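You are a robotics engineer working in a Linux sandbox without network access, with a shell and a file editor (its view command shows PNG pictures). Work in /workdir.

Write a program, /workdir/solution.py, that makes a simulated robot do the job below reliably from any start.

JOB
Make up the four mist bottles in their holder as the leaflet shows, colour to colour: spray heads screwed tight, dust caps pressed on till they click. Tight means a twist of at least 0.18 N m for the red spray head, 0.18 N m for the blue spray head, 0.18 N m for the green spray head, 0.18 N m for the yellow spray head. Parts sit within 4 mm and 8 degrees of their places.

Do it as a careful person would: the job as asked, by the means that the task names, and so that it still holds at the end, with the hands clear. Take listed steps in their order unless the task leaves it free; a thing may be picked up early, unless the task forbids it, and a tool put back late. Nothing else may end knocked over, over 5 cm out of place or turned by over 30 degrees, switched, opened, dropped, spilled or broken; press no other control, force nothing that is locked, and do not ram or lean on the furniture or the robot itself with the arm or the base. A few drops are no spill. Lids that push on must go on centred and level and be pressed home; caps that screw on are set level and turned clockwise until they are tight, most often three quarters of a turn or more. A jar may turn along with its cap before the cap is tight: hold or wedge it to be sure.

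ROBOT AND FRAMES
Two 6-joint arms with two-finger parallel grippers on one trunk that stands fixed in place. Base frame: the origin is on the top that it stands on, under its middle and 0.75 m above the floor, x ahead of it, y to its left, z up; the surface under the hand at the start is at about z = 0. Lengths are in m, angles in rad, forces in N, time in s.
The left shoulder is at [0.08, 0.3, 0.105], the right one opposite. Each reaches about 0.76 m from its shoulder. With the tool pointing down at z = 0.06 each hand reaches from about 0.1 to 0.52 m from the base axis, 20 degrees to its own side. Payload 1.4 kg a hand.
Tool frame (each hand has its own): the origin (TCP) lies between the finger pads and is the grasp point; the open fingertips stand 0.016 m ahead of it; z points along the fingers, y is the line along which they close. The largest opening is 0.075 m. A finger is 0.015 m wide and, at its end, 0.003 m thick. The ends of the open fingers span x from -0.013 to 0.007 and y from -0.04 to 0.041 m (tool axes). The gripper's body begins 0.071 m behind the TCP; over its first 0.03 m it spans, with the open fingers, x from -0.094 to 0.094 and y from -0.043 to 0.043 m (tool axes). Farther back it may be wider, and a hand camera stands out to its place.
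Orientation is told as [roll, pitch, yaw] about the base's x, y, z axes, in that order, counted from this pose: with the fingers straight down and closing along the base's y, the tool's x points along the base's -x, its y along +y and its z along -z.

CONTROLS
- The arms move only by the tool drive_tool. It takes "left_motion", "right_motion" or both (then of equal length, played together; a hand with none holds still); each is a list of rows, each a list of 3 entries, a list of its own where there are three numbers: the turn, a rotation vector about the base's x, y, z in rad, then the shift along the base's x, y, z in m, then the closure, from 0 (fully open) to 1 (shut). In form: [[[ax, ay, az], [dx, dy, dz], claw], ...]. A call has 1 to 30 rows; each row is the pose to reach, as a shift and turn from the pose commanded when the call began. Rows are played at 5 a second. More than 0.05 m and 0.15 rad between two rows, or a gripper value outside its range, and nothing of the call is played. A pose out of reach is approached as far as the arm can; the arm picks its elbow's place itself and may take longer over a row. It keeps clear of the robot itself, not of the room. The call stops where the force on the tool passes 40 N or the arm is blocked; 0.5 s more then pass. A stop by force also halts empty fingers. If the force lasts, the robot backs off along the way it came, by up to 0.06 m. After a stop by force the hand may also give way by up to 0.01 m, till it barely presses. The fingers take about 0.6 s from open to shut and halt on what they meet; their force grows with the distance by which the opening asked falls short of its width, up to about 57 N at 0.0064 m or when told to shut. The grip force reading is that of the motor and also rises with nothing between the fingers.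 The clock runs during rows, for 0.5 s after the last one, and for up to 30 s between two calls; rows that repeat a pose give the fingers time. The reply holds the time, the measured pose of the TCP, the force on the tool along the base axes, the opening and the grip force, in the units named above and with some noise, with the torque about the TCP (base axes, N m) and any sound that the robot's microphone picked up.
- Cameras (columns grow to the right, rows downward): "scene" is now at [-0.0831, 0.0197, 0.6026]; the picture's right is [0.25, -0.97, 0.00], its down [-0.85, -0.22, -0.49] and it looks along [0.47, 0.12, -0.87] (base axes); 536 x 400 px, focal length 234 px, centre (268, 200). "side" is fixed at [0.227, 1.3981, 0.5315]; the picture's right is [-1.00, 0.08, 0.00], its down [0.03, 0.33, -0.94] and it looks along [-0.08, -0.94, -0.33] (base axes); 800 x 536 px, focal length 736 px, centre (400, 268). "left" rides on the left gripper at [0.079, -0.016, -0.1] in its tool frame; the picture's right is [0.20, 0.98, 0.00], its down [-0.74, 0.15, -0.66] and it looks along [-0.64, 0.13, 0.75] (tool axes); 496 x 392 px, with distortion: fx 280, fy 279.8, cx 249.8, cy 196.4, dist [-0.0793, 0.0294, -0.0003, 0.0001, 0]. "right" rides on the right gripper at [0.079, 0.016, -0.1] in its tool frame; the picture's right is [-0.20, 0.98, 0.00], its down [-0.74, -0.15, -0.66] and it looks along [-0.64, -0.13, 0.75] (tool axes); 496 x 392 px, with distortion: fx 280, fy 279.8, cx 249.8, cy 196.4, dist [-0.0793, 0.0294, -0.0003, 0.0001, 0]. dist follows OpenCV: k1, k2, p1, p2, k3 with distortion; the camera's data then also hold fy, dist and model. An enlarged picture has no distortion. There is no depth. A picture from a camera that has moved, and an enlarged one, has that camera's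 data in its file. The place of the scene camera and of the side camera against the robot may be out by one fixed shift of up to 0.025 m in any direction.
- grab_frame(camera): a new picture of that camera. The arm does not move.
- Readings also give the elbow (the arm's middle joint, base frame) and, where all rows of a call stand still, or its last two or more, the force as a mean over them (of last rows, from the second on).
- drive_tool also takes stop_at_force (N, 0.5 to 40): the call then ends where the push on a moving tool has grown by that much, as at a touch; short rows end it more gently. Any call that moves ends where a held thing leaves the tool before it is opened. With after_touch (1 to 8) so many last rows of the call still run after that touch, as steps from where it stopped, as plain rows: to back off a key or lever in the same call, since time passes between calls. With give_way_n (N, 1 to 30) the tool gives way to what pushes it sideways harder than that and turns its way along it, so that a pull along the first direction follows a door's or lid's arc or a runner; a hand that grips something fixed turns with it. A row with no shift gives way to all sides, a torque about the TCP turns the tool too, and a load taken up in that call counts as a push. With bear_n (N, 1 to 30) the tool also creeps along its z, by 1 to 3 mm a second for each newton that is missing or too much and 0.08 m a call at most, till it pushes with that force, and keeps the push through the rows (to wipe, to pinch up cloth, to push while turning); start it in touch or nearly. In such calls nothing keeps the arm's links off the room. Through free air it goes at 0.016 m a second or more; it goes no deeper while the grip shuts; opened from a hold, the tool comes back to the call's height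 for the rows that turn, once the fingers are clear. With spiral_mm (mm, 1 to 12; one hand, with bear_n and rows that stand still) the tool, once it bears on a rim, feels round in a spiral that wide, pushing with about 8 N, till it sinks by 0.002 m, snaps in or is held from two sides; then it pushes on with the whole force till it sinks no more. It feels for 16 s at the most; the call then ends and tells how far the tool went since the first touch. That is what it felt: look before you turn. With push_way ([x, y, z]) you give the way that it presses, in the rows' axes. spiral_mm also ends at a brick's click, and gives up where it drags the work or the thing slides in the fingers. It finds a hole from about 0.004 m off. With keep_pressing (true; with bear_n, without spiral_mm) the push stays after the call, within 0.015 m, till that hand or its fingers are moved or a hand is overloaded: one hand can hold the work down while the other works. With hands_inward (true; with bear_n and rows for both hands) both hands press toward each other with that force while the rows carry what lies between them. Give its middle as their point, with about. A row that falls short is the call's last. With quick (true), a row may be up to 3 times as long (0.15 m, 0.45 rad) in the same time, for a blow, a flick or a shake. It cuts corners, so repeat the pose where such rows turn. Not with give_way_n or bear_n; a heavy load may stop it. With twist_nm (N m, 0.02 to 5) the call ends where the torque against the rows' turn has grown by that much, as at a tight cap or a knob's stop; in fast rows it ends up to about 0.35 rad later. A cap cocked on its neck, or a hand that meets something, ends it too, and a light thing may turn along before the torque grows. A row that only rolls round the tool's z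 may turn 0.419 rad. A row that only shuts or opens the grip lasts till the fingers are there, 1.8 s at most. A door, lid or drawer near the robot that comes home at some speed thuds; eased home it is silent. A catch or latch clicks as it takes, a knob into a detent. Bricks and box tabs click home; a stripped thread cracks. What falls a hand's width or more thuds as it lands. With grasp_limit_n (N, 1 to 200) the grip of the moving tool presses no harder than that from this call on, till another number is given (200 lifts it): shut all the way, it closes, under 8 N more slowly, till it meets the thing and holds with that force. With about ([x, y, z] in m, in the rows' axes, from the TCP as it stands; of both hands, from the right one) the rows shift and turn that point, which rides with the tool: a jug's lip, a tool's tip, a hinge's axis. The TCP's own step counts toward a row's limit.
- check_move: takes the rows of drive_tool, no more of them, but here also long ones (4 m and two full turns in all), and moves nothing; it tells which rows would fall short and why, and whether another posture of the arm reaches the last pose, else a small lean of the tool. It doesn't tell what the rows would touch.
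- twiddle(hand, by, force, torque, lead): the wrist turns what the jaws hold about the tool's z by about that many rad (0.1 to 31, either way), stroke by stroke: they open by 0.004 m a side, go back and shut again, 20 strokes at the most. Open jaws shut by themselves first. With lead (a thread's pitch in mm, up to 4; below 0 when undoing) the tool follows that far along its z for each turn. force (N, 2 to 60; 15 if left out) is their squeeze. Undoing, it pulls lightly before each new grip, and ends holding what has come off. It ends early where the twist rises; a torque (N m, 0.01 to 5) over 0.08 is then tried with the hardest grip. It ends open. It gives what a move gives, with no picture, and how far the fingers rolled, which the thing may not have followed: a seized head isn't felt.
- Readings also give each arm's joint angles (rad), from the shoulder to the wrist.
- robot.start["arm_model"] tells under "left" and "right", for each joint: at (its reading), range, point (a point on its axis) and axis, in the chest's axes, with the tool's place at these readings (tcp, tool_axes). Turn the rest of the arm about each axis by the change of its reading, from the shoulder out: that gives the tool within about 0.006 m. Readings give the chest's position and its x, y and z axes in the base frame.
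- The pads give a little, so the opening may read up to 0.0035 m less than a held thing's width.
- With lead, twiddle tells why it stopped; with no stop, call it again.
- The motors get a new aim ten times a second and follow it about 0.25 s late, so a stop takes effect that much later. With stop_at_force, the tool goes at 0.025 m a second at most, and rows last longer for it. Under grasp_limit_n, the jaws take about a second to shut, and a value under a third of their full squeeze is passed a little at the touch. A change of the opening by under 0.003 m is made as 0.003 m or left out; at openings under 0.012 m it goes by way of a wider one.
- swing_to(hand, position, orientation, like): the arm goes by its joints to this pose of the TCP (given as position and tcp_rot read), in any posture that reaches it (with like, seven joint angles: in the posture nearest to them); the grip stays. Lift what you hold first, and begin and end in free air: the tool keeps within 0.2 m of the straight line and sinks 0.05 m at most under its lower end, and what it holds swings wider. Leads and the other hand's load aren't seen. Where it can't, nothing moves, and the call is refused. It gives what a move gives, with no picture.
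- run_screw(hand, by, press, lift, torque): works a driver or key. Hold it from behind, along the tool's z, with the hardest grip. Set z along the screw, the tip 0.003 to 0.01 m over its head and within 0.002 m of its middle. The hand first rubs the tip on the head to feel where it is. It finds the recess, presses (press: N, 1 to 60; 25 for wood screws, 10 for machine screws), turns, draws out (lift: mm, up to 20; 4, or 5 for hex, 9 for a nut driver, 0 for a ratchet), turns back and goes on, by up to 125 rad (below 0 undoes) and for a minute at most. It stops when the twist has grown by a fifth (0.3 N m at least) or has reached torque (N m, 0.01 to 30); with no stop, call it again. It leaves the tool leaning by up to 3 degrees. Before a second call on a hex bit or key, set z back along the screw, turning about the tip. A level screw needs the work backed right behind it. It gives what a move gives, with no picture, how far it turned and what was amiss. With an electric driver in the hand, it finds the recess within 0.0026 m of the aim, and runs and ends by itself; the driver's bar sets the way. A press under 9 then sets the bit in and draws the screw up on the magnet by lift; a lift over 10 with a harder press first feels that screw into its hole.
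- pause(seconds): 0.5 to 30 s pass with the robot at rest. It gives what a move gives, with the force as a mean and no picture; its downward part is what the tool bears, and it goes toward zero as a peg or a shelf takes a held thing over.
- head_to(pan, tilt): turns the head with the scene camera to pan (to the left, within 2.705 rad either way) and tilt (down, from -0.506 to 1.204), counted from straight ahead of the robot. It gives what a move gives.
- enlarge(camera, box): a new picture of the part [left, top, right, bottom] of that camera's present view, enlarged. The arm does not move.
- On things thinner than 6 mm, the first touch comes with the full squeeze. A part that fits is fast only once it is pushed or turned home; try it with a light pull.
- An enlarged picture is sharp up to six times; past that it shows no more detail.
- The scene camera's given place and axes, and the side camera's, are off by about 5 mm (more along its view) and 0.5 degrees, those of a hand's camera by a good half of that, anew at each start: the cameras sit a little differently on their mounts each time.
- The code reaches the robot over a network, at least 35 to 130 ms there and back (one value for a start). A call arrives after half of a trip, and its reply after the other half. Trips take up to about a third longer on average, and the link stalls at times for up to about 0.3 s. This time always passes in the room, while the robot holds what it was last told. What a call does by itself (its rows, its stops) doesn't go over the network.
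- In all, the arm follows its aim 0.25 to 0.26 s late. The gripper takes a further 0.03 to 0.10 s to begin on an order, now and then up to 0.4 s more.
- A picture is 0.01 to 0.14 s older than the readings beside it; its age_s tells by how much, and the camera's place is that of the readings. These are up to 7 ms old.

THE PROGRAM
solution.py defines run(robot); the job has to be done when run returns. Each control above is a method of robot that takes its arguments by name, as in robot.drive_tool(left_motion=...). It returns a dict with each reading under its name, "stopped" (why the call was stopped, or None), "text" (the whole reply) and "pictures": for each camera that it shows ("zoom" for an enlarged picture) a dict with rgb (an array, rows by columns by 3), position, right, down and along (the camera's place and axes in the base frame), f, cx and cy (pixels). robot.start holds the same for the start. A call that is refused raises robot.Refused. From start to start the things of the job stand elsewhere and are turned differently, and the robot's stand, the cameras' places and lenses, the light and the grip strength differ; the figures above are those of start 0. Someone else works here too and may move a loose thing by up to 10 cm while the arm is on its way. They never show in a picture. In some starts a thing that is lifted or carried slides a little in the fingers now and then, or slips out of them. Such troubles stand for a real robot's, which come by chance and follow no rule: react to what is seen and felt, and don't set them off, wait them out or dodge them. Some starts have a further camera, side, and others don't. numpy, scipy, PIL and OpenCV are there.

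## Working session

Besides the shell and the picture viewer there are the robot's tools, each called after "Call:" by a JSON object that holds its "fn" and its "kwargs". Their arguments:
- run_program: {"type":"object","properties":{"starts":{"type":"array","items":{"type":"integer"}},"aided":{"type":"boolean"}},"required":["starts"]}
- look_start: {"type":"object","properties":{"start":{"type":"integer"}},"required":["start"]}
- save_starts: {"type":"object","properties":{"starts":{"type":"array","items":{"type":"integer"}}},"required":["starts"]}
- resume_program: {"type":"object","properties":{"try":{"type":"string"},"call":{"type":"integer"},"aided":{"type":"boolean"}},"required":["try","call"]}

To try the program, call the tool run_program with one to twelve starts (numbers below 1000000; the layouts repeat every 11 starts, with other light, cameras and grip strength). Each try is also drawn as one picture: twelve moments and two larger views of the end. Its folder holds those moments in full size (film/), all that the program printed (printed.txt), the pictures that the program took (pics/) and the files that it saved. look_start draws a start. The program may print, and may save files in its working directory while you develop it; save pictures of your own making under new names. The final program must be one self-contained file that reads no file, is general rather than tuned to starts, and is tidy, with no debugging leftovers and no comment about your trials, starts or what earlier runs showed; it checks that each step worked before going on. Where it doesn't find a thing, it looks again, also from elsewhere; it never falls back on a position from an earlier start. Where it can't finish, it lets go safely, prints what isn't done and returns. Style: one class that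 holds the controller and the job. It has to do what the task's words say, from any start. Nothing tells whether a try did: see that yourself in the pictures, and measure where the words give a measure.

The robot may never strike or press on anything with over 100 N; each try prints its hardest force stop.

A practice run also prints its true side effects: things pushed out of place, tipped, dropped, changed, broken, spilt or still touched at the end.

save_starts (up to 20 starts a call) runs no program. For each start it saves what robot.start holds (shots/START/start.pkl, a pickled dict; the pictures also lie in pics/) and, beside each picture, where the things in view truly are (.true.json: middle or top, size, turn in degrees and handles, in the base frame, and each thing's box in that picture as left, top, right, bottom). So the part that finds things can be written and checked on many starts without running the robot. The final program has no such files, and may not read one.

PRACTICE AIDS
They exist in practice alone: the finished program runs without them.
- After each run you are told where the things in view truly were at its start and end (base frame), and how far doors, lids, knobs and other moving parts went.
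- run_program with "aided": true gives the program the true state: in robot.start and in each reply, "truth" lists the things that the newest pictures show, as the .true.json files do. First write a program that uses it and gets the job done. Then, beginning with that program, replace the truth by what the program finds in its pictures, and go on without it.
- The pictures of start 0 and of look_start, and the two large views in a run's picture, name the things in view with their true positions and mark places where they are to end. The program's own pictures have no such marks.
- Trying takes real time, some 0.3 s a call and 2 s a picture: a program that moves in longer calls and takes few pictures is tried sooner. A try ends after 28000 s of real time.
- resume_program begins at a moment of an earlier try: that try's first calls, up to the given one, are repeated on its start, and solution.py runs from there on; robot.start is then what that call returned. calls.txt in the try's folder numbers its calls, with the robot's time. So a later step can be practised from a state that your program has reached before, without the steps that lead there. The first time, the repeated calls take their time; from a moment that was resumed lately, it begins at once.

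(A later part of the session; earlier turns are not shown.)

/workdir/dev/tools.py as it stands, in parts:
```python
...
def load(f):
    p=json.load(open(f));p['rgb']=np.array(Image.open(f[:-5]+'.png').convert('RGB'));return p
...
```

```bash
cd /workdir/src; cat b_vision.py
```

```text
# ---------------------------------------------------------------- pictures

HUES = {"red": (0, 14), "blue": (218, 12), "green": (132, 22), "yellow": (43, 10)}    # middle, half width
PALEST = {"red": 0.35, "blue": 0.36, "green": 0.3, "yellow": 0.47}
BORDER = 48


def white_balance(rgb):
    pixels = rgb.reshape(-1, 3).astype(np.float32)
    top = pixels.max(1)
    greyish = (top > np.percentile(top, 45)) & (np.ptp(pixels, axis=1) < 0.36 * top)
    return 150 / np.median(pixels[greyish] if greyish.sum() > 500 else pixels + 1, axis=0)


def camera_pose(picture):
    axes = np.array([picture["right"], picture["down"], picture["along"]]).T
    return pose(picture["position"], Rotation.from_matrix(axes).as_matrix())


def project(view, points):
    local = (points - view.pose[:3, 3]) @ view.pose[:3, :3]
    return local[..., :2] / np.maximum(local[..., 2:], 1e-3) * view.f + view.centre


def in_frame(view, pixels, border=3):
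    return ((pixels > border) & (pixels < np.array(view.rgb.shape[1::-1]) - 1 - border)).all(-1)


def on_level(view, pixels, height):
    """Where the rays through these pixels meet a level plane."""
    rays = np.c_[(np.atleast_2d(pixels) - view.centre) / view.f, np.ones(len(np.atleast_2d(pixels)))]
    rays = rays @ view.pose[:3, :3].T
    return view.pose[:3, 3] + rays * (height - view.pose[2, 3]) / np.minimum(rays[:, 2:], -1e-3)


def sample(image, pixels):
    flat = pixels.astype(np.float32).reshape(-1, pixels.shape[-2], 2)
    values = cv2.remap(image, flat, None, cv2.INTER_LINEAR, borderMode=cv2.BORDER_REPLICATE)
    return values.reshape(pixels.shape[:-1] + image.shape[2:])


def layer(view, colour=None):
    """How much of a colour each pixel holds, or its brightness."""
    if colour not in view.layers:
        if colour is None:
            view.layers[colour] = view.rgb.mean(2)
        else:
            hue, saturation, value = cv2.split(cv2.cvtColor(view.rgb, cv2.COLOR_RGB2HSV))
            off = abs((hue - HUES[colour][0] + 180) % 360 - 180) - HUES[colour][1]
            view.layers[colour] = saturation * value * np.clip(1 - off / 12, 0, 1)
    return view.layers[colour]


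def colour_mask(view, colour):
    return layer(view, colour) > PALEST[colour] * (view.rgb.max(2) + 10)


def slopes(view, colour, tone, shrink):
    """The picture's gradient at a coarser scale, saturating at unit length, with a blank border."""
    key = (colour if tone == TINT else None, tone, shrink)
    if key not in view.layers:
        image = cv2.resize(layer(view, key[0]), None, fx=1 / shrink, fy=1 / shrink, interpolation=cv2.INTER_AREA)
        image = cv2.GaussianBlur(image, (0, 0), 0.9)
        slope = np.array([cv2.Sobel(image, -1, *order, scale=1 / 8) for order in ((1, 0), (0, 1))])
        slope /= np.sqrt((slope ** 2).sum(0) + (6, 5, 2)[tone] ** 2)
        view.layers[key] = np.pad(slope, [(0, 0), (BORDER, BORDER), (BORDER, BORDER)])
    return view.layers[key]


def pierce(planes, eye, targets):
    """For each target and convex solid, the share of the way from the eye at which the ray enters."""
    rates = np.tensordot(targets - eye, planes[..., :3], (1, 2))
    crossings = -(planes[..., :3] @ eye + planes[..., 3]) / np.where(rates == 0, 1e-12, rates)
    enter = np.where(rates < 0, crossings, -np.inf).max(-1)
    leave = np.where(rates >= 0, crossings, np.inf).min(-1)
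    return np.where((enter < leave) & (enter > 0), enter, np.inf)


def outline(view, form, frame, screens):
    """The rows of a shape's edges that should show in this view, with `screens` in the way."""
    eye = inverse(frame)[:3] @ view.pose[:, 3]
    edges = form.edges
    sight = unit(eye - edges[:, :3])
    facing = (edges[:, 6:9] * sight).sum(1), (edges[:, 9:12] * sight).sum(1)
    edges = edges[np.where(edges[:, 16] > 0, facing[0] > 0.25, facing[0] * facing[1] < 0)]
    edges = edges[in_frame(view, project(view, carry(frame, edges[:, :3])))]
    points, marked = edges[:, :3], edges[:, 16] > 0
    across = unit(np.cross(edges[:, 3:6], points - eye))
    across *= np.sign((across * edges[:, 12:15]).sum(1, keepdims=True))
    shown = np.linalg.norm(np.cross(edges[:, 3:6], unit(points - eye)), axis=1) > 0.15
    probes = np.where(marked[:, None], points + 0.0005 * edges[:, 6:9], points + 0.0004 * across)
    shown &= pierce(form.planes, eye, probes).min(1) > np.where(marked, 1, 10)
    if len(screens):
        for side in (-0.001, 0.001):
            probes = carry(frame, points + np.where(marked[:, None], 3.5 * side * edges[:, 12:15] + 0.0005 * edges[:, 6:9],
                                                    side * across + 0.004 * unit(eye - points)))
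            shown &= pierce(screens, view.pose[:3, 3], probes).min(1) > 1
    return edges[shown]


def trace(view, edges, frame):
    """Pixels of edge points, their outward normals, and how a step of the frame moves them."""
    points = carry(frame, edges[:, :3])
    pixels = project(view, points)
    along, outward = (project(view, carry(frame, edges[:, :3] + 1e-4 * edges[:, k:k + 3])) - pixels for k in (3, 12))
    normals = unit(along[:, ::-1] * (1, -1))
    normals *= np.sign((normals * outward).sum(1, keepdims=True))
    local = (points - view.pose[:3, 3]) @ view.pose[:3, :3]
    pull = np.c_[normals, -(normals * local[:, :2]).sum(1) / local[:, 2]] * view.f / local[:, 2:]
    pull = pull @ view.pose[:3, :3].T
    return pixels, normals, np.hstack([pull, np.cross(points - frame[:3, 3], pull)])


def best_shift(view, colour, edges, pixels, normals, spread, shrink):
    """The shift in pixels that lays an outline best on the picture, and its score from 0 to 1."""
    reach = np.minimum(np.ceil(3 * np.sqrt(np.diag(spread)) / shrink), BORDER - 4).astype(int) + 1
    shifts = np.stack(np.meshgrid(*(np.arange(-r, r + 1) for r in reach)), axis=-1)
    score = np.zeros(shifts.shape[:2], np.float32)
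    weights = np.where(edges[:, 15] == TINT, 2, 1).astype(np.float32)
    for tone in np.unique(edges[:, 15]).astype(int):
        chosen = edges[:, 15] == tone
        columns, rows = (np.round((pixels[chosen] + 0.5) / shrink - 0.5).astype(int) + BORDER - reach).T
        dx, dy = (np.lib.stride_tricks.sliding_window_view(field, score.shape)[rows, columns]
                  for field in slopes(view, colour, tone, shrink))
        nx, ny = normals[chosen].T.astype(np.float32)[..., None, None]
        agree = nx * dx + ny * dy
        if tone == PLAIN:
            agree = agree ** 2 - (nx * dy - ny * dx) ** 2
        else:
            agree *= abs(agree) * (-1 if tone == TINT else 1)
        score += np.tensordot(weights[chosen] / weights.sum(), agree, 1)
    odds = np.einsum("ijk,kl,ijl->ij", shifts, np.linalg.inv(spread / shrink ** 2 + np.eye(2)), shifts)
    best = np.unravel_index(np.argmax(score - 0.012 * odds), score.shape)
    return shifts[best] * shrink, float(score[best])


def find_edges(view, colour, edges, pixels, normals, reach):
    """Offsets along the normals to the likeliest edges within reach, and how clear each is."""
    span = math.ceil(reach.max()) + 1
    steps = np.arange(-span - 1, span + 2)
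    lines = pixels[:, None] + steps[:, None] * normals[:, None]
    lines = np.stack([lines + k * normals[:, None, ::-1] * (1, -1) for k in (-2, -1, 0, 1, 2)])
    change = np.gradient(sample(view.rgb, lines).mean(0), axis=1)[:, 1:-1]
    strength = np.sqrt((change ** 2).mean(2))
    tones = edges[:, 15:16]
    if (tones == TINT).any():
        fading = -np.gradient(sample(layer(view, colour), lines).mean(0), axis=1)[:, 1:-1].clip(None, 0)
        strength = np.where(tones == TINT, 0.7 * fading + strength * np.clip(fading / 4, 0.15, 0.7), strength)
    strength = np.where(tones == DARK, change.mean(2).clip(0), strength)
    before, middle, after = strength[:, :-2], strength[:, 1:-1], strength[:, 2:]
    offsets = steps[2:-2] + (after - before) / np.maximum(2 * (2 * middle - before - after), 1e-6)
    clarity = np.where((middle >= before) & (middle > after), 1 - np.exp(-(middle / view.grain[tones.astype(int)]) ** 2), 0)
    appeal = clarity * middle ** 0.5 * np.exp(-2 * (offsets / reach[:, None]) ** 2)
    pick = np.arange(len(pixels)), appeal.argmax(1)
    return np.where(appeal[pick] > 0, offsets[pick], 0), np.where(appeal[pick] > 0, clarity[pick], 0)


def rough_fit(view, colour, edges, frame, doubt):
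    """Tries shifts, and turns where they matter; gives a step, its score and the doubt left."""
    edges = edges[::len(edges) // 120 + 1]
    middle = carry(frame, edges[:, :3]).mean(0)
    drift = np.array([project(view, middle + 1e-4 * axis) - project(view, middle) for axis in np.eye(3)]).T / 1e-4
    drift = drift @ lever(middle - frame[:3, 3])[:3]
    spread = drift @ doubt @ drift.T + np.eye(2) * 0.25
    gain = doubt @ drift.T @ np.linalg.inv(spread)
    rest = doubt - gain @ drift @ doubt
    pull = trace(view, edges, frame)[2]
    sizes, ways = np.linalg.eigh(pull @ rest @ pull.T / len(pull))
    sizes = np.sqrt(sizes.clip(1e-9))
    way = rest @ pull.T @ ways[:, -1] / sizes[-1] / math.sqrt(len(pull))
    shrink = int(np.clip(max(math.sqrt(np.diag(spread).max()) / 14, sizes[-1] / 3, sizes[-2] / 1.2), 1, 8))
    count = min(int(2.4 * sizes[-1] / shrink), 7)
    tries = []
    for share in np.linspace(-2.6, 2.6, 2 * count + 1) if count > 1 else [0]:
        pixels, normals, _ = trace(view, edges, nudged(frame, share * way))
        inside = in_frame(view, pixels)
        if inside.sum() >= 5:
            shift, score = best_shift(view, colour, edges[inside], pixels[inside], normals[inside], spread, shrink)
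            tries.append((score * inside.mean() - 0.012 * share ** 2, share * way + gain @ shift))
    score, step = max(tries, key=lambda each: each[0], default=(0, np.zeros(6)))
    return step, score, rest - np.outer(way, way) * (1 - (1.3 / count) ** 2 if count > 1 else 0), shrink


def fit(view, form, colour, frame, doubt, screens):
    """Fits a shape to a view, starting from a frame whose error has the covariance `doubt`."""
    edges = outline(view, form, frame, screens)
    if len(edges) < 10:
        return None
    scale = view.f / max((carry(frame, edges[:, :3]).mean(0) - view.pose[:3, 3]) @ view.pose[:3, 2], 0.02)
    step, _, rest, shrink = rough_fit(view, colour, edges, frame, doubt)
    bias, prior = 0.0, np.linalg.inv(doubt + 1e-10 * np.eye(6))
    noise = math.hypot(0.45, 0.00012 * scale)
    for round_ in range(7):
        if round_ in (0, 3):
            edges = outline(view, form, nudged(frame, step), screens)
            if len(edges) < 10:
                return None
        pixels, normals, pull = trace(view, edges, nudged(frame, step))
        loose = np.sqrt(np.einsum("ni,ij,nj->n", pull, rest, pull).clip(0))
        width = 1.5 * noise + np.minimum(loose + shrink, 8) * 0.5 ** round_
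        offsets, clarity = find_edges(view, colour, edges, pixels, normals, 2 * width + 1)
        pull = np.c_[pull, edges[:, 16] == 0]
        misses = offsets - bias * pull[:, 6]
        weights = clarity / (1 + (misses / width) ** 2) ** 2 * min(1, 40 / len(edges)) / noise ** 2
        information = (pull.T * weights) @ pull + np.diag([0] * 6 + [1 / (0.6 * noise) ** 2])
        evidence = (pull.T * weights) @ (offsets + pull[:, :6] @ step)
        solution = np.linalg.solve(information + np.pad(prior, (0, 1)), evidence)
        step, bias = solution[:6], solution[6]
    share = information[:6, 6] / information[6, 6]
    good = clarity * np.exp(-0.5 * (misses / (2 * noise)) ** 2)
    information, evidence = information[:6, :6] - np.outer(share, information[6, :6]), evidence[:6] - share * evidence[6]
    nod = lever(-0.12 * frame[:3, 2])[:, 3:] @ unit(np.cross(frame[:3, 2], frame[:3, 3] - view.pose[:3, 3]))
    temper = np.linalg.inv(np.eye(6) + information @ (np.diag(FIT_FLOOR ** 2) + np.outer(nod, nod) * form.slender))
    return Record(frame=nudged(frame, step), step=step, edges=edges, misses=misses, good=good, scale=scale,
                  quality=float(np.average(good, weights=np.where(edges[:, 15] == TINT, 2, 1))),
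                  surprise=float(step @ prior @ step), evidence=temper @ evidence, information=temper @ information)


def bar(start, end, count, brightness):
    return np.c_[np.linspace(start, end, count) / 1000, np.full(count, brightness)]


# Points on the large things, in mm, with their brightness against one another.
PATTERNS = {
    "holder": np.vstack([bar((-114, y, 39), (114, y, 39), 4, -1) for y in (-10, 0, 10)]
                        + [bar((-148, 0, 39), (148, 0, 39), 5, 0)] * 2
                        + [bar((-148, y, 39), (148, y, 39), 9, 0) for y in (-29, 29)]
                        + [bar((-150, y, 20), (150, y, 20), 6, 1) for y in (-65, 65)]
                        + [bar((-190, 0, 20), (190, 0, 20), 2, 1)] * 2),
    "rack": np.vstack([bar((-72, y, 129), (72, y, 129), 4, 1) for y in (-4, 0, 4)]
                      + [bar((-92, y, 127), (92, y, 127), 5, 0) for y in (-9, 0, 9)]),
    "leaflet": np.vstack([bar((-195, 0, 287), (-15, 0, 287), 6, 0.5), bar((30, 0, 287), (195, 0, 287), 5, 1),
                          bar((-195, 0, 237), (195, 0, 237), 9, 1), bar((-185, 0, 192), (-125, 0, 192), 4, 0),
                          bar((-85, 0, 172), (185, 0, 172), 7, 0.5), bar((-195, 0, 147), (195, 0, 147), 9, 1),
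                          bar((65, 0, 100), (195, 0, 100), 4, 1), bar((60, 0, 62), (190, 0, 62), 9, 0.1),
                          bar((-80, 0, 45), (30, 0, 45), 6, 0), bar((-195, 0, 14), (195, 0, 14), 9, 1)]),
}
CELLS = {"holder": 0.008, "rack": 0.006, "leaflet": 0.012}


def scan(view, pattern, rest, cell, keep=3):
    """The places on the table where a pattern of light and dark matches best."""
    points, wanted = carry(rest, pattern[:, :3]), unit(pattern[:, 3] - pattern[:, 3].mean())
    rim = math.ceil(np.linalg.norm(points[:, :2], axis=1).max() / cell)
    xs, ys = (np.arange(round(a / cell) - rim, round(b / cell) + rim) * cell for a, b in ((-0.15, 0.8), (-0.9, 0.9)))
    image = np.log(cv2.GaussianBlur(layer(view), (0, 0), max(0.6, 0.5 * cell * view.f)) + 15)
    levels = {}
    for height in np.unique(points[:, 2]):
        pixels = project(view, np.stack(np.broadcast_arrays(xs[:, None], ys, height), axis=-1))
        levels[height] = np.where(in_frame(view, pixels), sample(image, pixels), np.float32(math.log(160)))
    size, peaks = (len(xs) - 2 * rim, len(ys) - 2 * rim), []
    for yaw in np.linspace(0, math.tau, round(math.tau * rim / 1.5), endpoint=False):
        offsets = np.round(carry(turn(2, yaw), points)[:, :2] / cell).astype(int) + rim
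        values = np.array([levels[z][i:i + size[0], j:j + size[1]] for (i, j), z in zip(offsets, points[:, 2])])
        match = np.tensordot(wanted.astype(np.float32), values, 1) / np.sqrt(len(values) * (values.var(0) + 0.15 ** 2))
        i, j = np.unravel_index(match.argmax(), size)
        peaks.append((match[i, j], pose((xs[i + rim], ys[j + rim], 0)) @ turn(2, yaw) @ rest))
    found = []
    for match, frame in sorted(peaks, key=lambda peak: -peak[0]):
        if len(found) < keep and all(np.linalg.norm(frame[:3, 3] - other[:3, 3]) > 0.03 for _, other in found):
            found.append((match, frame))
    return found


def blobs(view, colour, least):
    """The patches of a colour, largest first, as arrays of pixels."""
    count, labels, stats, _ = cv2.connectedComponentsWithStats(colour_mask(view, colour).astype(np.uint8))
    order = [index for index in np.argsort(-stats[:, 4]) if index and stats[index, 4] >= least]
    return [np.argwhere(labels == index)[:, ::-1].astype(float) for index in order]


def silhouette(view, form, frame, border=0):
    mask = np.zeros(view.rgb.shape[:2], np.uint8)
    for piece in form.solids:
        points = carry(frame, piece.corners)
        if ((points - view.pose[:3, 3]) @ view.pose[:3, 2]).min() > 0.02:
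            hull = cv2.convexHull(np.round(project(view, points) * 4).astype(np.int32))
            cv2.fillConvexPoly(mask, hull, 1, shift=2)
            if border >= 1:
                cv2.polylines(mask, [hull], True, 1, int(2 * min(border, 40)), shift=2)
    return mask > 0


def unhidden(view, points, screens):
    return in_frame(view, project(view, points)) & (pierce(screens, view.pose[:3, 3], points).min(1, initial=2) > 1)


def coverage(view, kind, colour, result, patch, screens):
    """How well a fitted part and a patch of its colour cover one another, from 0 to 1."""
    mask = silhouette(view, LABEL if kind == "bottle" else SHAPES[kind], result.frame, 1 + 0.001 * result.scale)
    inside = mask[tuple(patch.astype(int).T[::-1])].mean()
    if kind == "bottle":
        return inside * min(1, (colour_mask(view, colour)[mask].sum() / max(mask.sum(), 1) / 0.16) ** 0.5)
    points = carry(result.frame, np.vstack([piece.skin[::9] * (0.7, 0.7, 0.9) for piece in SHAPES[kind].solids]))
    pixels = project(view, points[unhidden(view, points, screens)])
    filled = colour_mask(view, colour)[tuple(pixels.round().astype(int).T[::-1])]
    return inside ** 3 * min(1, filled.sum() / max(len(filled), len(points) / 2) / 0.9)


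def bore_hint(view, frame, screens):
    """Above zero where a cap's shading says that its open end is at the frame's origin."""
    for sign, height in ((1, 0.0), (-1, 0.03)):
        sight = view.pose[:3, 3] - frame[:3, 3] - height * frame[:3, 2]
        facing = -sign * unit(sight) @ frame[:3, 2]
        scale = facing * view.f / np.linalg.norm(sight)
        rings = carry(frame, np.vstack([AROUND * r for r in (0.002, 0.005, 0.007, 0.0085, 0.0109)]) + height * Z)
        if facing > 0.25 and scale > 350 and unhidden(view, rings[:-FACETS], screens).all():
            disc, rim = np.split(project(view, rings), [-FACETS])
            low, high = np.percentile(sample(cv2.GaussianBlur(view.rgb, (0, 0), 0.0006 * scale), disc).max(1), [10, 90])
            shade = 2 - low / high - low / np.median(sample(view.rgb, rim).max(1))
            return sign * facing * np.clip(4 * (shade - 0.5), -1, 1)
    return 0.0


def label_hint(view, frame, screens):
    """Above zero where the holder's labels say that its holes run in the order of the colours."""
    for sign, guess in ((1, frame), (-1, frame @ FLIPS["holder"])):
        sight = view.pose[:3, 3] - guess[:3, 3] + 0.036 * guess[:3, 1]
        facing = -unit(sight) @ guess[:3, 1]
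        if facing * view.f / np.linalg.norm(sight) > 120:
            votes = []
            for colour, hole in zip(COLOURS, HOLES):
                points = carry(guess, hole + list(itertools.product((-0.027, -0.01, 0.01, 0.027), (-0.0365,),
                                                                    (0.012, 0.018, 0.025))))
                if unhidden(view, points, screens).all():
                    pixels = project(view, points)
                    tint = sample(layer(view, colour), pixels) / (sample(view.rgb, pixels).max(1) + 10)
                    votes.append(1 if np.percentile(tint, 65) > 0.17 else -1)
            return sign * facing * sum(votes) / 2
    return 0.0


HINTS = {"cap": bore_hint, "holder": label_hint}
```

```bash
cd /workdir/src; cat e_plan.py y_run.py z_log.py; cat ../dev/ed.py ../dev/build.py
```

```text
    # ------------------------------------------------------------ planning

    def world(self, arm, ignored=None, parked=True):
        """What an arm has to keep clear of, with the other arm parked or where it is."""
        skipped = [each for each in (arm, arm.held, ignored) if each]
        return obstacles([body for body in self.bodies(parked) if body[0] not in skipped]
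                         + [(None, OUT_OF_BOUNDS, pose())])

    def headroom(self):
        """The height to keep above while a bottle may stand unseen."""
        return 0.0 if all(bottle.known for bottle in self.bottles) else 0.15

    def room(self, arm, joints):
        return joint_room(joints - self.errors[arm.offsets])

    def ease(self, arm, tools, gap, world, spare):
        """How well, from 0 to 1, an arm fits at tool poses with some room to spare."""
        joints = solve_joints(arm.base, tools)
        merits = np.clip((self.room(arm, joints) - 0.03) / 0.12, 0, 1)
        alive = np.flatnonzero(merits)
        for some in np.array_split(alive, len(alive) // 400 + 1) if len(alive) else ():
            room = clearance(arm, joints[some], gap, world, enough=0.007 + spare)
            merits[some] = np.clip((room - spare) / 0.007, 0, merits[some]) * (1 - 0.04 * abs(joints[some, 4:]).sum(1))
        return merits

    def rate(self, arm, tools, way, world, most=1.0):
        """Merits, from 0 (impossible) to `most`, of tool poses that are reached from above, or better from behind too."""
        merits = np.where((abs(tools[..., 2, 1]) < 0.55) & (tools[..., 2, 2] < 0.7), most, 0.0).ravel()
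        flat, fair = tools.reshape(-1, 4, 4), 0.5 * (way.lift > 0.02)
        for back, lift, spare, least in ((0, 1, 0.004, 0), (0, 0, 0.001, 0), (0, 0.5, 0.001, 0),
                                         (1, 0, 0.004, fair), (0.5, 0, 0.001, fair)):
            alive = merits > least
            stage = pose(lift * way.lift * Z) @ flat[alive] @ pose(-back * way.back * Z)
            merits[alive] = np.clip(self.ease(arm, stage, way.opening, world, spare), least, merits[alive])
        return merits.reshape(tools.shape[:-2])

    def standoff(self, arm, tool, thing):
        """The step from a grip to a pose clear of the thing: back along the tool where there is room, else up."""
        way = thing.way
        behind = tool @ pose(np.outer((-0.5, -1), way.back * Z))
        if self.ease(arm, behind, way.opening, self.world(arm, thing), 0.003).min() > 0.2:
            return -way.back * tool[:3, 2]
        return min(way.lift, 0.06) * Z

    def grip_merits(self, thing, frames, way, most=(1.0, 1.0)):
        """Merits by frame, arm, spin and grip, which are no higher than `most` gives by arm and grip."""
        tools = spun(np.array(frames))[:, :, None] @ way.grips
        return np.stack([self.rate(arm, tools, way, self.world(arm, thing), limit)
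                         for arm, limit in zip(self.arms, most)], axis=1)

    def free_rests(self, thing, arms):
        """Batches of rest poses on clear table, the handiest for these arms first."""
        spots = np.array(list(itertools.product(np.arange(0.1, 0.55, 0.04), np.arange(-0.64, 0.65, 0.04), [0.03])))
        world = obstacles([body for body in self.bodies(parked=True) if body[0] is not thing])
        room = distances(carry(world.inverse, spots), world.sizes[:, None]).min(0)
        tall = distances(carry(world.inverse, spots + 0.1 * Z), world.sizes[:, None]).min(0)
        awkward = sum(abs(np.linalg.norm((spots - arm.base[:3, 3])[:, :2], axis=1) - 0.3) for arm in arms)
        awkward += self.random.uniform(0, 0.1, len(spots)) - room.clip(0, 0.07) - 3 * tall.clip(0, 0.14)
        spots = spots[np.argsort(awkward)][room[np.argsort(awkward)] > thing.form.radius + 0.025]
        rests = [SPINS[:1] @ rest if is_upright(rest) else SPINS[::2] @ rest
                 for rest in RESTS[thing.kind][:2 if thing.kind == "bottle" else 1]]
        for first in range(0, min(len(spots), 36), 3):
            yield (pose(spots[first:first + 3] * (1, 1, 0))[:, None] @ np.vstack(rests)).reshape(-1, 4, 4)

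    def plan_relay(self, thing, way, first, last):
        """A rest on the table between a first and a last grip, whose merits are given by arm and grip."""
        best = Record(merit=0, frame=None, merits=0 * first)
        arms = [self.arms[merits.max(1).argmax()] for merits in (first, last)]
        for tried, rests in enumerate(self.free_rests(thing, arms)):
            downs = self.grip_merits(thing, rests, way, first * (first > best.merit)).max(2)
            rests, downs = (each[downs.max((1, 2)) > best.merit] for each in (rests, downs))
            if len(rests):
                down = downs.max((1, 2))
                up = self.grip_merits(thing, rests, STYLES[thing.kind], last * (last > best.merit)).max((1, 2, 3))
                index = np.argmax(np.minimum(down, up) + 0.1 * (down + up))
                if min(down[index], up[index]) > best.merit:
                    best = Record(merit=min(down[index], up[index]), frame=rests[index], merits=downs[index])
            if best.merit > min(first.max(), last.max(), 0.7) * (0.85 - 0.07 * tried):
                break
        return best

    def plan_pick(self, thing, goal):
        """The arm, the style and the tool's pose on the thing, for the goal or for a relay."""
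        usual, frame, plans = STYLES[thing.kind], self.frame(thing), []
        there = self.grip_merits(thing, [goal], usual)[0].max(1)
        for rank, way in enumerate([usual] + SPARE_STYLES[thing.kind]):
            here = self.grip_merits(thing, [frame], way)[0]
            if way is usual:
                plans.append((np.minimum(here.max(1), there).max(), way, here, there))
            worth = min(here.max(), there.max(), 0.7) * 0.4 / (1 + 0.3 * rank)
            if worth > max(plan[0] for plan in plans) * 1.2:
                relay = self.plan_relay(thing, way, here.max(1), there)
                plans.append((min(worth, relay.merit * 0.5), way, here, relay.merits))
        merit, way, here, onward = max(plans, key=lambda plan: plan[0])
        if merit <= 0:
            raise RuntimeError(f"no grip takes the {thing.name} to its place")
        both = np.minimum(here, onward[:, None])
        score = np.sqrt(both) + 0.2 * (here + onward[:, None]) - way.dislike
        score += self.random.uniform(0, min(0.12 * thing.tries, 0.4), score.shape)
        arm, spin, grip = np.unravel_index(np.where(both > 0, score, -1).argmax(), score.shape)
        return self.arms[arm], way, inverse(frame) @ spun(frame)[spin] @ way.grips[grip]

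    def plan_place(self, arm, goal):
        """The best turn about its axis in which the held thing can be put at a goal, and its merit."""
        frames = spun(goal)
        merits = self.rate(arm, frames @ inverse(arm.held.local), arm.held.way, self.world(arm))
        steady = merits + 0.1 * (np.roll(merits, 1) + np.roll(merits, -1)) * (merits > 0)
        index = np.argmax(steady * self.random.uniform(1 - min(0.15 * arm.held.tries, 0.5), 1, len(merits)))
        return inverse(goal) @ frames[index], merits[index]

    def plan_rest(self, arm, goal=None):
        """A rest on the table for the held thing, if possible one from which it can go on to a goal."""
        thing, usual = arm.held, STYLES[arm.held.kind]
        way = Record(**{**vars(thing.way), "grips": inverse(thing.local)[None]})
        last = np.ones((2, len(usual.grips))) if goal is None else self.grip_merits(thing, [goal], usual)[0].max(1)
        return self.plan_relay(thing, way, np.array([[float(each is arm)] for each in self.arms]), last)

    def share_out_tubes(self):
        """Gives each bottle one of the loose tubes, so that one hand can take each the whole way."""
        stacks = [stack for stack in self.stacks if stack[1].known and stack[1].parent in (self.rack, None)]
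        tubes, way = [stack[1] for stack in stacks], STYLES["tube"]
        here, there = ([self.grip_merits(tube, [where(tube)], way)[0].max(1) for tube in tubes]
                       for where in (self.frame, self.goal))
        for stack, index in zip(stacks, max(itertools.permutations(range(len(tubes))), key=lambda order: sum(
                math.log(0.02 + np.minimum(here[index], goal).max()) for index, goal in zip(order, there)))):
            stack[1], tubes[index].support = tubes[index], stack[0]

    def plan_press(self, cap):
        """The arm, and the tool's pose from the cap's origin, to press it with the shut fingertips."""
        way = STYLES["press"]
        merits = self.grip_merits(cap, [pose(self.frame(cap)[:3, 3])], way)[0]
        if merits.max() <= 0:
            raise RuntimeError(f"no hand can press the {cap.name}")
        score = np.sqrt(merits) - 3 * way.dislike + self.random.uniform(0, 0.1 * cap.tries, merits.shape)
        arm, spin, grip = np.unravel_index(np.where(merits > 0, score, -1).argmax(), score.shape)
        return self.arms[arm], SPINS[spin] @ way.grips[grip]

    def plan_strokes(self, head):
        """The arm, the grip and the clockwise run of angles in which a head can be turned farthest."""
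        way, plans = STYLES["screw"], []
        frames = [pose(self.frame(head.parent)[:3, 3] + height * Z) for height in (HEAD_HOME, head.local[2, 3])]
        for arm, merits in zip(self.arms, self.grip_merits(head, frames, way).min(0)):
            for grip, column, dislike in zip(way.grips, merits.T, way.dislike):
                run = longest_run(column > 0.1)[:23]
                if len(run) > 2:
                    angles = np.unwrap(run * math.tau / len(SPINS))[::-1]
                    plans.append((math.log(len(run) - 1) - 6 * dislike, arm, grip, angles))
        if not plans:
            raise RuntimeError(f"no hand can turn the {head.name}")
        return max(plans, key=lambda plan: plan[0] + self.random.uniform(0, 0.1 * head.tries))[1:]

    def viewpoint(self, arm, target, ranges, owners, used, along, margin):
        """A posture, unlike the used ones, in which the hand's camera sees a point, best from along an axis."""
        cameras = (pose(target) @ SPINS[::2, None, None, None] @ turn(1, np.array([0.15, 0.5, 0.85, 1.2]))[:, None, None]
                   @ DOWN @ SPINS[::3, None] @ pose(-np.outer(ranges, Z)) @ turn(0, -0.2)).reshape(-1, 4, 4)
        joints = solve_joints(arm.base, cameras @ inverse(CAMERA_MOUNTS[arm.name]))
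        eyes, joints = (each[self.room(arm, joints) > 0.15] for each in (cameras[:, :3, 3], joints))
        planes = np.concatenate([form.planes @ inverse(frame) for other, form, frame in self.bodies()
                                 if other is None or other not in (arm, *owners)])
        score = self.random.uniform(0, 0.2, len(joints)) - 0.15 * np.linalg.norm(joints - arm.joints, axis=1)
        if len(used):
            score += 0.6 * np.linalg.norm(joints[:, None] - used, axis=2).min(1).clip(0, 2.2)
        if along is not None:
            score += 2 * abs(unit(eyes - target) @ along)
        world = self.world(arm, parked=False)
        for some in np.array_split(np.argsort(-score), len(score) // 60 + 1) if len(score) else ():
            good = (pierce(planes, target, eyes[some]).min(1) > 1) & (lowest(arm, joints[some]) > self.headroom())
            good &= clearance(arm, joints[some], arm.gap, world, arm.held, margin) >= margin
            if good.any():
                return joints[some[good.argmax()]]
        return None

    def route(self, arm, goal):
        """Postures between which straight joint moves are clear, from a roadmap that is checked as it is used."""
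        world, ends = self.world(arm, parked=False), np.array([self.true_joints(arm), goal])
        at_ends = clearance(arm, ends, arm.gap, world, arm.held) - 0.001
        least_room = min(0.04, self.room(arm, ends).min() - 0.005)
        floor = min(self.headroom(), lowest(arm, ends).min()) - 0.01

        def free(joints, margin):
            needed = (at_ends + 0.04 * abs(joints[:, None] - ends).max(2)).min(1).clip(None, margin)
            return ((self.room(arm, joints) > least_room) & (lowest(arm, joints) > floor)
                    & (clearance(arm, joints, arm.gap, world, arm.held) >= needed))

        if free(joint_line(*ends, 0.025), 0.025).all():
            return [goal]
        line = np.linspace(*ends, 5)
        raised = np.vstack([line + rise * np.array(way) for rise in (0.12, 0.3, 0.6)
                            for way in ((0, -1, 0, 0, 0, 0), (0, -1, 0, 0.8, 0, 0), (0, -1, 0.8, 0, 0, 0))])
        for margin, count in ((0.025, 60), (0.015, 200), (0.006, 300)):
            around = np.vstack([line, raised, [PARK] * 8])[self.random.integers(len(raised) + 13, size=count)]
            nodes = np.vstack([raised, PARK, around + self.random.normal(0, 0.3, (count, 6))])
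            nodes = np.vstack([ends, nodes[free(nodes, margin)]])
            costs = np.linalg.norm((nodes[:, None] - nodes) * (1.5, 1.5, 1.2, 1, 1, 0.7), axis=2) + 0.3
            checked = set()
            for _ in range(count):
                before = dijkstra(costs, indices=1, return_predecessors=True)[1]
                if before[0] < 0:
                    break
                path = [0]
                while path[-1] != 1:
                    path.append(before[path[-1]])
                for a, b in zip(path, path[1:]):
                    if (a, b) not in checked and not free(joint_line(nodes[a], nodes[b], 0.025), margin).all():
                        costs[a, b] = costs[b, a] = 0
                        break
                    checked.add((a, b))
                else:
                    return nodes[path[1:]]
        return []



def run(robot):
    MistBottleJob(robot).run()


# ================================================================ DEV LOGGING
import os, time, pickle, traceback, json
import ctypes
    for _n in ('openblas_set_num_threads', 'openblas_set_num_threads64_', 'scipy_openblas_set_num_threads64_', 'scipy_openblas_set_num_threads'):
        try: getattr(ctypes.CDLL(_p), _n)(1)
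        except Exception: pass
cv2.setNumThreads(1)
np.set_printoptions(precision=1, suppress=True, linewidth=200)
_L = Record(f=open('log.txt', 'w'), depth=0, n=0, t=0.0, fits=[], truth=None, robot=None)
os.makedirs('ov', exist_ok=True); os.makedirs('ck', exist_ok=True)
def say(*a): print(f'[{getattr(_L.robot, "_n", 0)} {_L.t:.0f}s]', ' ' * _L.depth, *a, file=_L.f, flush=True)
def _short(a):
    if isinstance(a, Record): return getattr(a, 'name', '?')
    if isinstance(a, (list, tuple)) and a and isinstance(a[0], Record): return '[' + ','.join(map(_short, a)) + ']'
    if isinstance(a, np.ndarray): return str(a[:3, 3] * 1e3) if a.shape == (4, 4) else str(np.round(a, 2).tolist()) if a.size <= 6 else '.'
    if isinstance(a, float): return f'{a:.4g}'
    return str(a)[:60] if isinstance(a, (str, int, bool, type(None))) else '.'
def _wrap(name, after=None):
    if not hasattr(MistBottleJob, name): return
    f = getattr(MistBottleJob, name)
    def g(self, *a, **k):
        say(name, *map(_short, a)); _L.depth += 1; t0 = time.process_time()
        try: r = f(self, *a, **k)
        except Exception as e:
            say('!!', name, repr(e)[:200]); raise
        finally: _L.depth -= 1
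        if after: after(self, r, time.process_time() - t0, *a)
        return r
    setattr(MistBottleJob, name, g)
_LEN = {'bottle': .135, 'tube': .132, 'head': .044, 'cap': .030, 'holder': .039}
def _err(job, thing, truth):
    best = None
    for t in truth or ():
        if t['name'] == thing.name and thing.kind in _LEN:
            F = job.frame(thing); T = turn(2, math.radians(t['yaw'])) @ turn(0, math.radians(t['tilt']))
            d = (F[:3, 3] + F[:3, 2] * _LEN[thing.kind] / 2 - t['centre']) * 1e3; k = 0 if thing.kind == 'holder' else 2
            if best is None or np.linalg.norm(d) < best[0]: best = np.linalg.norm(d), f' E{d} {math.degrees(angle_between(F[:3, k], T[:3, k])):.0f}d'
    return best[1] if best else ''
def _tag(t): return (t.colour or ' ')[0].strip() + t.kind[:2]
_note = MistBottleJob.note
def note(self, reply):
    _L.t = reply['time_s']; _L.robot = self.robot
    for l in reply.get('text', '').split('\n'):
        if l.startswith(('heard', 'stopped')) or 'reach' in l or 'short' in l: say('  >>', l[:170])
    self_ = _note(self, reply); _L.last = reply
    return self_
MistBottleJob.note = note
_measure = MistBottleJob.measure
def measure(self, view, thing):
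    r = _measure(self, view, thing)
    if r: _L.fits.append((thing, r, project(view, carry(r.frame, r.edges[:, :3])), sum(f[0] is thing for f in _L.fits)))
    return r
MistBottleJob.measure = measure
def _flush():
    v = getattr(_L, 'view', None)
    if v is None: return
    im = np.clip(v.rgb, 0, 255).astype(np.uint8).copy()
    for thing, r, px, x in _L.fits[-40:]:
        for p, g in zip(px, r.good): cv2.circle(im, (int(p[0] * 4), int(p[1] * 4)), 3, (0, 255, 0) if g > .5 else (255, 0, 255), -1, cv2.LINE_AA, 2)
        p = px.mean(0); cv2.putText(im, f'{_tag(thing)}{r.quality:.2f}', (int(p[0]) + 8, int(p[1]) + 10 * int(x)), 0, .38, (0, 255, 255), 1)
    cv2.putText(im, f'{v.id} {v.name}', (4, 14), 0, .5, (255, 0, 0), 1)
    cv2.imwrite(f'ov/{v.id:04d}.jpg', im[..., ::-1]); _L.fits = []; _L.view = None
_shoot = MistBottleJob.shoot
def shoot(self, *a, **k):
    _flush(); v = _shoot(self, *a, **k); v.id = getattr(self.robot, '_n', 0); _L.view = v
    return v
MistBottleJob.shoot = shoot
def state(job): return {k: v for k, v in job.__dict__.items() if k != 'robot'}
def dump(job, name, **more):
    for v in job.lenses.values(): v.layers = {}
    st = state(job); st['lenses'] = {k: Record(**dict(v.__dict__, rgb=v.rgb.shape)) for k, v in job.lenses.items()}
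    forms = [t.form for t in job.things]
    for t in job.things: t.form = None
    for t in job.things: t.usual = getattr(t, 'way', None) is STYLES.get(t.kind)
    pickle.dump(dict(st, **more), open(f'ck/{name}.pkl', 'wb'))
    for t, f in zip(job.things, forms): t.form = f
def restore(robot, path):
    job = MistBottleJob.__new__(MistBottleJob); job.__dict__.update(pickle.load(open(path, 'rb'))); job.robot = robot
    for t in job.things:
        t.form = SHAPES[t.kind]
        if getattr(t, 'usual', True): t.way = STYLES.get(t.kind)
    job.stacks = list(map(list, job.stacks))
    for a in job.arms: a.__dict__.setdefault('lag', np.zeros(6))
    for t in job.things: t.__dict__.setdefault('missed', False)
    for v in job.lenses.values(): v.rgb = np.zeros(v.rgb, np.float32)
    return job
_see = MistBottleJob.see
def see(self, view, wanted=(), *a, **k):
    n = len(_L.fits); t0 = time.process_time()
    dump(self, 'last', view=Record(**dict(view.__dict__, layers={}, rgb=view.rgb.astype(np.float16))))
    seen = _see(self, view, wanted, *a, **k); out = []
    for thing, r, _, x in _L.fits[n:]:
        out.append(f'{"" if thing in seen else "~"}{_tag(thing)}{"+" * min(x, 2)}:{r.quality:.2f}/{r.surprise:.0f}')
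    miss = [t for t in wanted if t not in seen]
    if miss: os.rename('ck/last.pkl', f'ck/miss{view.id}.pkl')
    say(f'see#{view.id}', view.name, f'f{view.f:.0f} {time.process_time() - t0:.1f}s', *out, '|', *[_tag(t) + _err(self, t, _L.truth) for t in wanted], 'MISS' * bool(miss))
    return seen
MistBottleJob.see = see
def LOGSTROKE(job, arm, head):
    r = _L.last; tr = _L.truth or ()
    say('  TQ', r[arm.name + '_wrist_torque'], 'F', r[arm.name + '_force'], f'z {head.local[2, 3] * 1e3:.1f}', [(t['yaw'], t['tilt'], t['centre'][2]) for t in tr if t['name'] in (head.name, head.support.name)])
def report(job):
    truth = None
    if _L.truth is not None:
        truth = _L.all
    for t in job.things:
        if t.kind != 'jaws': say('  *', t.name, (f'{job.frame(t)[:3, 3] * 1e3} sense {t.sense:.1f} on {_short(t.parent)}' + _err(job, t, truth)) if t.known else 'UNKNOWN')
    for a in job.arms: say('  *', a.name, 'off', job.errors[a.offsets] * 1e3, 'sag', job.errors[a.sag] * 1e3, 'mount', job.errors[a.mount] * 1e3, 'stand', job.errors[a.stand] * 1e3)
    say('  * scene', job.errors[job.scene_slot] * 1e3)
def _adopted(self, r, dt, view, thing, frame, result):
    _L.fits.append((thing, result, project(view, carry(result.frame, result.edges[:, :3])), 0))
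    say('  adopted', f'#{view.id} q{result.quality:.2f}', _short(self.frame(thing)), _err(self, thing, _L.truth))
def _settled(self, r, dt, arm, goal, *a):
    d = between(self.frame(arm), goal); say('  left', d[:3] * 1e3, np.degrees(d[3:]), 'F', _L.last[arm.name + '_force'])
def _jaws(self, r, dt, arm, *a): say('  gap', arm.gap, _L.last[arm.name + '_finger_force'])
def _result(self, r, dt, *a): say('  ->', *(map(_short, r) if isinstance(r, tuple) else [_short(r)]), f'cpu {dt:.1f}')
_wrap('adopt', _adopted); _wrap('settle', _settled); _wrap('set_jaws', _jaws)
_route = MistBottleJob.route
def route(self, arm, goal):
    t0 = time.process_time(); r = _route(self, arm, goal); say('route', arm.name, _short(goal), len(r), f'legs cpu {time.process_time() - t0:.1f}'); return r
MistBottleJob.route = route
_wrap('plan_relay', lambda s, r, dt, *a: say('  ->', f'{r.merit:.2f}', _short(r.frame), f'cpu {dt:.1f}'))
_wrap('plan_strokes', lambda s, r, dt, *a: say('  ->', r[0].name, f'lean {math.degrees(math.acos(-r[1][2, 2])):.0f} arc {len(r[2]) * 10 - 10} cpu {dt:.1f}'))
for _n in 'plan_pick plan_place plan_press doubt stroke misfit'.split(): _wrap(_n, _result)
for _n in ('hunt calibrate find_large flip pick_up put_down find recover screw press attend take_view deliver lay_aside release lose '
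           'turn_head line_up let_go find_moved make_out_ends inspect').split(): _wrap(_n)
_attend = MistBottleJob.attend
def attend(self, part):
    dump(self, f't{getattr(self.robot, "_n", 0)}')
    return _attend(self, part)
MistBottleJob.attend = attend
_recover = MistBottleJob.recover
def recover(self):
    _L.fails = getattr(_L, 'fails', 0) + 1
    if _L.fails > DEV.get('maxfail', 99): raise OSError('enough')
    return _recover(self)
MistBottleJob.recover = recover
_tell = MistBottleJob.tell_ends
def tell_ends(self, view, thing, result):
    if thing.kind == 'cap' and _L.truth and thing.parent is None:
        e = _err(self, thing, _L.truth)
        if e and view.f / np.linalg.norm(result.frame[:3, 3] - view.pose[:3, 3]) > 700:
            with open('caps.pkl', 'ab') as f:
                px = project(view, carry(result.frame, thing.form.corners)); lo = px.min(0).astype(int).clip(0); hi = px.max(0).astype(int)
                pickle.dump(dict(rgb=view.rgb[lo[1]:hi[1], lo[0]:hi[0]].astype(np.float16), f=view.f, centre=view.centre - lo, pose=view.pose, frame=result.frame, screens=result.screens.astype(np.float32), wrong=int(e.split()[-1][:-1]) > 90, colour=thing.colour, name=view.name), f)
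    return _tell(self, view, thing, result)
MistBottleJob.tell_ends = tell_ends
class _Robot:
    def __init__(s, r): s.r = r
    def __getattr__(s, k):
        v = getattr(s.r, k)
        if k == 'drive_tool':
            def d(**kw):
                r = v(**kw); keep = lambda x: {a: b for a, b in x.items() if a.startswith(('left_', 'right_', 'stopped', 'time'))}
                with open('drive.pkl', 'ab') as f: pickle.dump((getattr(s.r, '_n', 0), kw, keep(getattr(_L, 'last', {})), keep(r)), f)
                return r
            return d
        if k != 'enlarge': return v
        def f(**kw):
            r = v(**kw); _L.truth = r.get('truth'); _L.all = getattr(_L, 'all', []); names = {t['name'] for t in _L.truth or ()}
            _L.all = [t for t in _L.all if t['name'] not in names] + list(_L.truth or ())
            return r
        return f
DEV = json.load(open('/workdir/dev/opts.json'))
def run(robot):
    robot = _Robot(robot); t0 = time.time()
    try:
        if 'pictures' in robot.start and 'left' in (robot.start['pictures'] or {}): job = MistBottleJob(robot)
        else: job = restore(robot, DEV['resume']); job.note(robot.start) if 'time_s' in robot.start else None
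        exec(open(DEV['do']).read() if DEV['do'].endswith('.py') else DEV['do'], dict(globals(), job=job, robot=robot))
    except Exception:
        say(traceback.format_exc()); print(traceback.format_exc()[-100:])
    _flush(); report(job); dump(job, 'end'); say('real', time.time() - t0, 'cpu', time.process_time())
def sub(p,*pairs):
    p='/workdir/src/'+p;s=open(p).read()
    for a,b in pairs:
        assert s.count(a)==1,(p,a,s.count(a))
        s=s.replace(a,b)
    open(p,'w').write(s)
def cut(p,a,b,new):
    p='/workdir/src/'+p;s=open(p).read();i=s.index(a);j=s.index(b,i+1) if b else len(s)
    open(p,'w').write(s[:i]+new+s[j:])
import glob,sys
def core(): return ''.join(open(f).read() for f in sorted(glob.glob('/workdir/src/[a-y]*.py'),key=lambda f:f.replace('_','0')))
if __name__=='__main__':
    s=core();open('/workdir/dev/core.py','w').write(s)
    if len(sys.argv)>1:
        if sys.argv[1]!='final': s+=open('/workdir/src/z_log.py').read()
        open('/workdir/solution.py','w').write(s)
    print(s.count('\n'),'lines')
```

```bash
cd /workdir/dev; cat opts.json; ls -t | head -20; f=$(python -c "import json;print(json.load(open('opts.json'))['do'])"); cat $f; cat tools.py; nproc; free -g; df -h /workdir
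```

```text
{"do":"/workdir/dev/x3.py","resume":"/workdir/runs/038_start72/ck/end.pkl"}
tq2.py
tq.py
core.py
x3.py
fr.py
blk.py
opts.json
x3h.py
rel.py
ev.py
t11.py
src_bak3
db2.py
tools.py
db.py
x2.py
x2h.py
bundle.py
x1.py
lg.py
arm=job.arms[1];job.slide(arm,pose(.08*Z)@job.frame(arm));rng=np.random.default_rng(0);R={}
def play(seq):
    q=arm.joints;start,*ps=tool_pose(arm.home,np.vstack([q,q+seq]))
    job.note(robot.drive_tool(right_motion=[[s[3:].tolist(),s[:3].tolist(),arm.claw] for s in (between(start,e) for e in ps)]))
    return arm.joints-q
A=np.array([.012,.016,.02,.02,.016,.016]);S=np.array([1,-1,-1,-1,1,1])
PAT={'plain':[0,0],'dith1':[1,-.8,.6,-.4,.25,-.12,0,0],'dith2':[1,1,-.7,-.7,.45,.45,-.25,-.25,.1,.1,0,0],'half':[.5,-.5,.4,-.4,.25,-.25,.1,0,0],'side':[1.5,1.5,1,.5,0,0],'slow':[1.5,1.5,1.25,1,.75,.5,.25,0,0],'long':[.7,-.7,.6,-.6,.5,-.5,.4,-.4,.3,-.3,.2,-.2,.1,0,0]}
for q in ([-.2,.1,1.5,1.1,0,0],[-.3,.45,1.3,-.3,.6,.5]):
    job.travel(arm,np.array(q))
    for name,pat in PAT.items():
        for k in range(9):
            F=tool_pose(arm.home,arm.joints);d=solve_joints(arm.home,pose(rng.normal(0,.0012,3))@F)-arm.joints
            got=play(d+np.outer(pat,A*S))
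            if k: R.setdefault(name,[]).append(np.r_[got-d,(tool_pose(arm.home,arm.joints)-tool_pose(arm.home,arm.joints-got+d))[:3,3]])
for name,v in R.items(): print(name,(np.sqrt((np.array(v)**2).mean(0))*1e3).round(1).tolist())
import pickle, numpy as np, cv2, math, json, glob, time
from types import SimpleNamespace as NS
import core as C
from core import *
np.set_printoptions(precision=3,suppress=True,linewidth=180)
LEN={'bottle':.135,'tube':.132,'head':.044,'cap':.030,'holder':.039}
def kindof(t):
    n=t['name']
    for k in ('holder','bottle','tube','head','cap'):
        if k in n: return k,(n.split()[0] if n.split()[0] in COLOURS else None)
def tframe(t):
    k,_=kindof(t);return pose(t['centre'])@turn(2,math.radians(t['yaw']))@turn(0,math.radians(t['tilt']))@pose((0,0,-LEN[k]/2))
def start(s): return pickle.load(open(f'/workdir/shots/{s}/start.pkl','rb'))
def draw(view,results,scale=1,img=None):
    im=np.clip(view.rgb,0,255).astype(np.uint8).copy()
    if scale!=1: im=cv2.resize(im,None,fx=scale,fy=scale,interpolation=cv2.INTER_CUBIC)
    for name,r in results:
        if r is None: continue
        px=(r.pixels if hasattr(r,'pixels') else project(view,carry(r.frame,r.edges[:,:3])))
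        for p,g in zip((px+0.5)*scale-0.5,r.good):
            cv2.circle(im,(int(round(p[0]*4)),int(round(p[1]*4))),4,(0,255,0) if g>.5 else (255,0,255),-1,cv2.LINE_AA,2)
        p=px.mean(0)*scale;cv2.putText(im,f'{name} {r.quality:.2f}',(int(p[0])+8,int(p[1])),0,.38,(0,255,255),1)
    return im
def sheet(ims,n,path='/tmp/a.png',w=None,h=None):
    w=w or max(i.shape[1] for i in ims);h=h or max(i.shape[0] for i in ims);o=[]
    for im in ims:
        c=np.zeros((h,w,3),np.uint8);a=im[:h,max(0,(im.shape[1]-w)//2):][:,:w];c[:a.shape[0],:a.shape[1]]=a;o.append(c)
    while len(o)%n:o.append(o[0]*0)
    cv2.imwrite(path,np.vstack([np.hstack(o[k:k+n]) for k in range(0,len(o),n)])[...,::-1])
def undist(p):
    if 'dist' not in p or p['dist'] is None: return p
    K=np.array([[p['f'],0,p['cx']-.5],[0,p['fy'],p['cy']-.5],[0,0,1]]);K2=K.copy();K2[1,1]=p['f']
    return dict(p,rgb=cv2.undistort(p['rgb'],K,np.array(p['dist']),None,K2))
def rackframe(L):
    T=np.array([t['centre'] for t in L if 'tube' in t['name']]);c=T.mean(0);d=np.linalg.svd((T-c)[:,:2])[2][0]
    return pose((c[0],c[1],0))@turn(2,math.atan2(d[1],d[0]))
def fromtruth(job,L,sig=(.0005,.0005,.0003,.005,.005,.01)):
    out={}
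    for t in L:
        k,c=kindof(t);th=job.add_thing(k,c);job.put(th,None,tframe(t),sig);th.truth=tframe(t)
    th=job.add_thing('rack',None);job.put(th,None,rackframe(L),sig);th.truth=th.local.copy()
from PIL import Image
NONE=np.zeros((0,FACETS+2,4))
def load(f):
    p=json.load(open(f));p['rgb']=np.array(Image.open(f[:-5]+'.png').convert('RGB'));return p
def rundir(s): return sorted(glob.glob(f'/workdir/runs/*_start{s}' if '_' not in str(s) else f'/workdir/runs/{s}'))[-1]
def state(path,robot=None):
    job=MistBottleJob.__new__(MistBottleJob);job.__dict__.update(pickle.load(open(path,'rb')));job.robot=robot
    for t in job.things:
        t.form=SHAPES[t.kind]
        if getattr(t,"usual",True): t.way=STYLES.get(t.kind)
    job.stacks=list(map(list,job.stacks))
    for v in job.lenses.values(): v.rgb=np.zeros(v.rgb,np.float32)
    if hasattr(job,'view'): job.view.rgb=job.view.rgb.astype(np.float32)
    return job
def pic(d,n):
    ids=[int(l.split()[0]) for l in open(d+'/calls.txt') if 'enlarge' in l];fs=sorted(glob.glob(d+'/pics/*_zoom.json'),key=lambda f:int(f.split('/')[-1].split('_')[0]))
    return load(fs[ids.index(int(n)-1)-len(ids)])
def plots(sets,n=3,w=440,h=300,path='/tmp/a.png'):
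    ims=[]
    for title,x,y in sets:
        im=np.full((h,w,3),255,np.uint8);x=np.array(x,float);y=np.array(y,float);lo=np.array([x.min(),y.min()]);hi=np.array([x.max(),y.max()])
        f=lambda a,b:(int(40+(a-lo[0])/(hi[0]-lo[0]+1e-9)*(w-50)),int(h-20-(b-lo[1])/(hi[1]-lo[1]+1e-9)*(h-45)))
        cv2.line(im,f(0,lo[1]),f(0,hi[1]),(200,200,200));cv2.line(im,f(lo[0],0),f(hi[0],0),(200,200,200))
        for a,b in zip(x,y): cv2.circle(im,f(a,b),2,(0,0,200),-1)
        cv2.putText(im,f'{title} x[{lo[0]:.1f},{hi[0]:.1f}] y[{lo[1]:.1f},{hi[1]:.1f}]',(4,14),0,.45,(0,0,0));ims.append(im)
    sheet(ims,n,path)
2
               total        used        free      shared  buff/cache   available
Mem:               3           0           3           0           0           3
Swap:              0           0           0
Filesystem      Size  Used Avail Use% Mounted on
/dev/vda        252G  4.3G   77G   6% /
```

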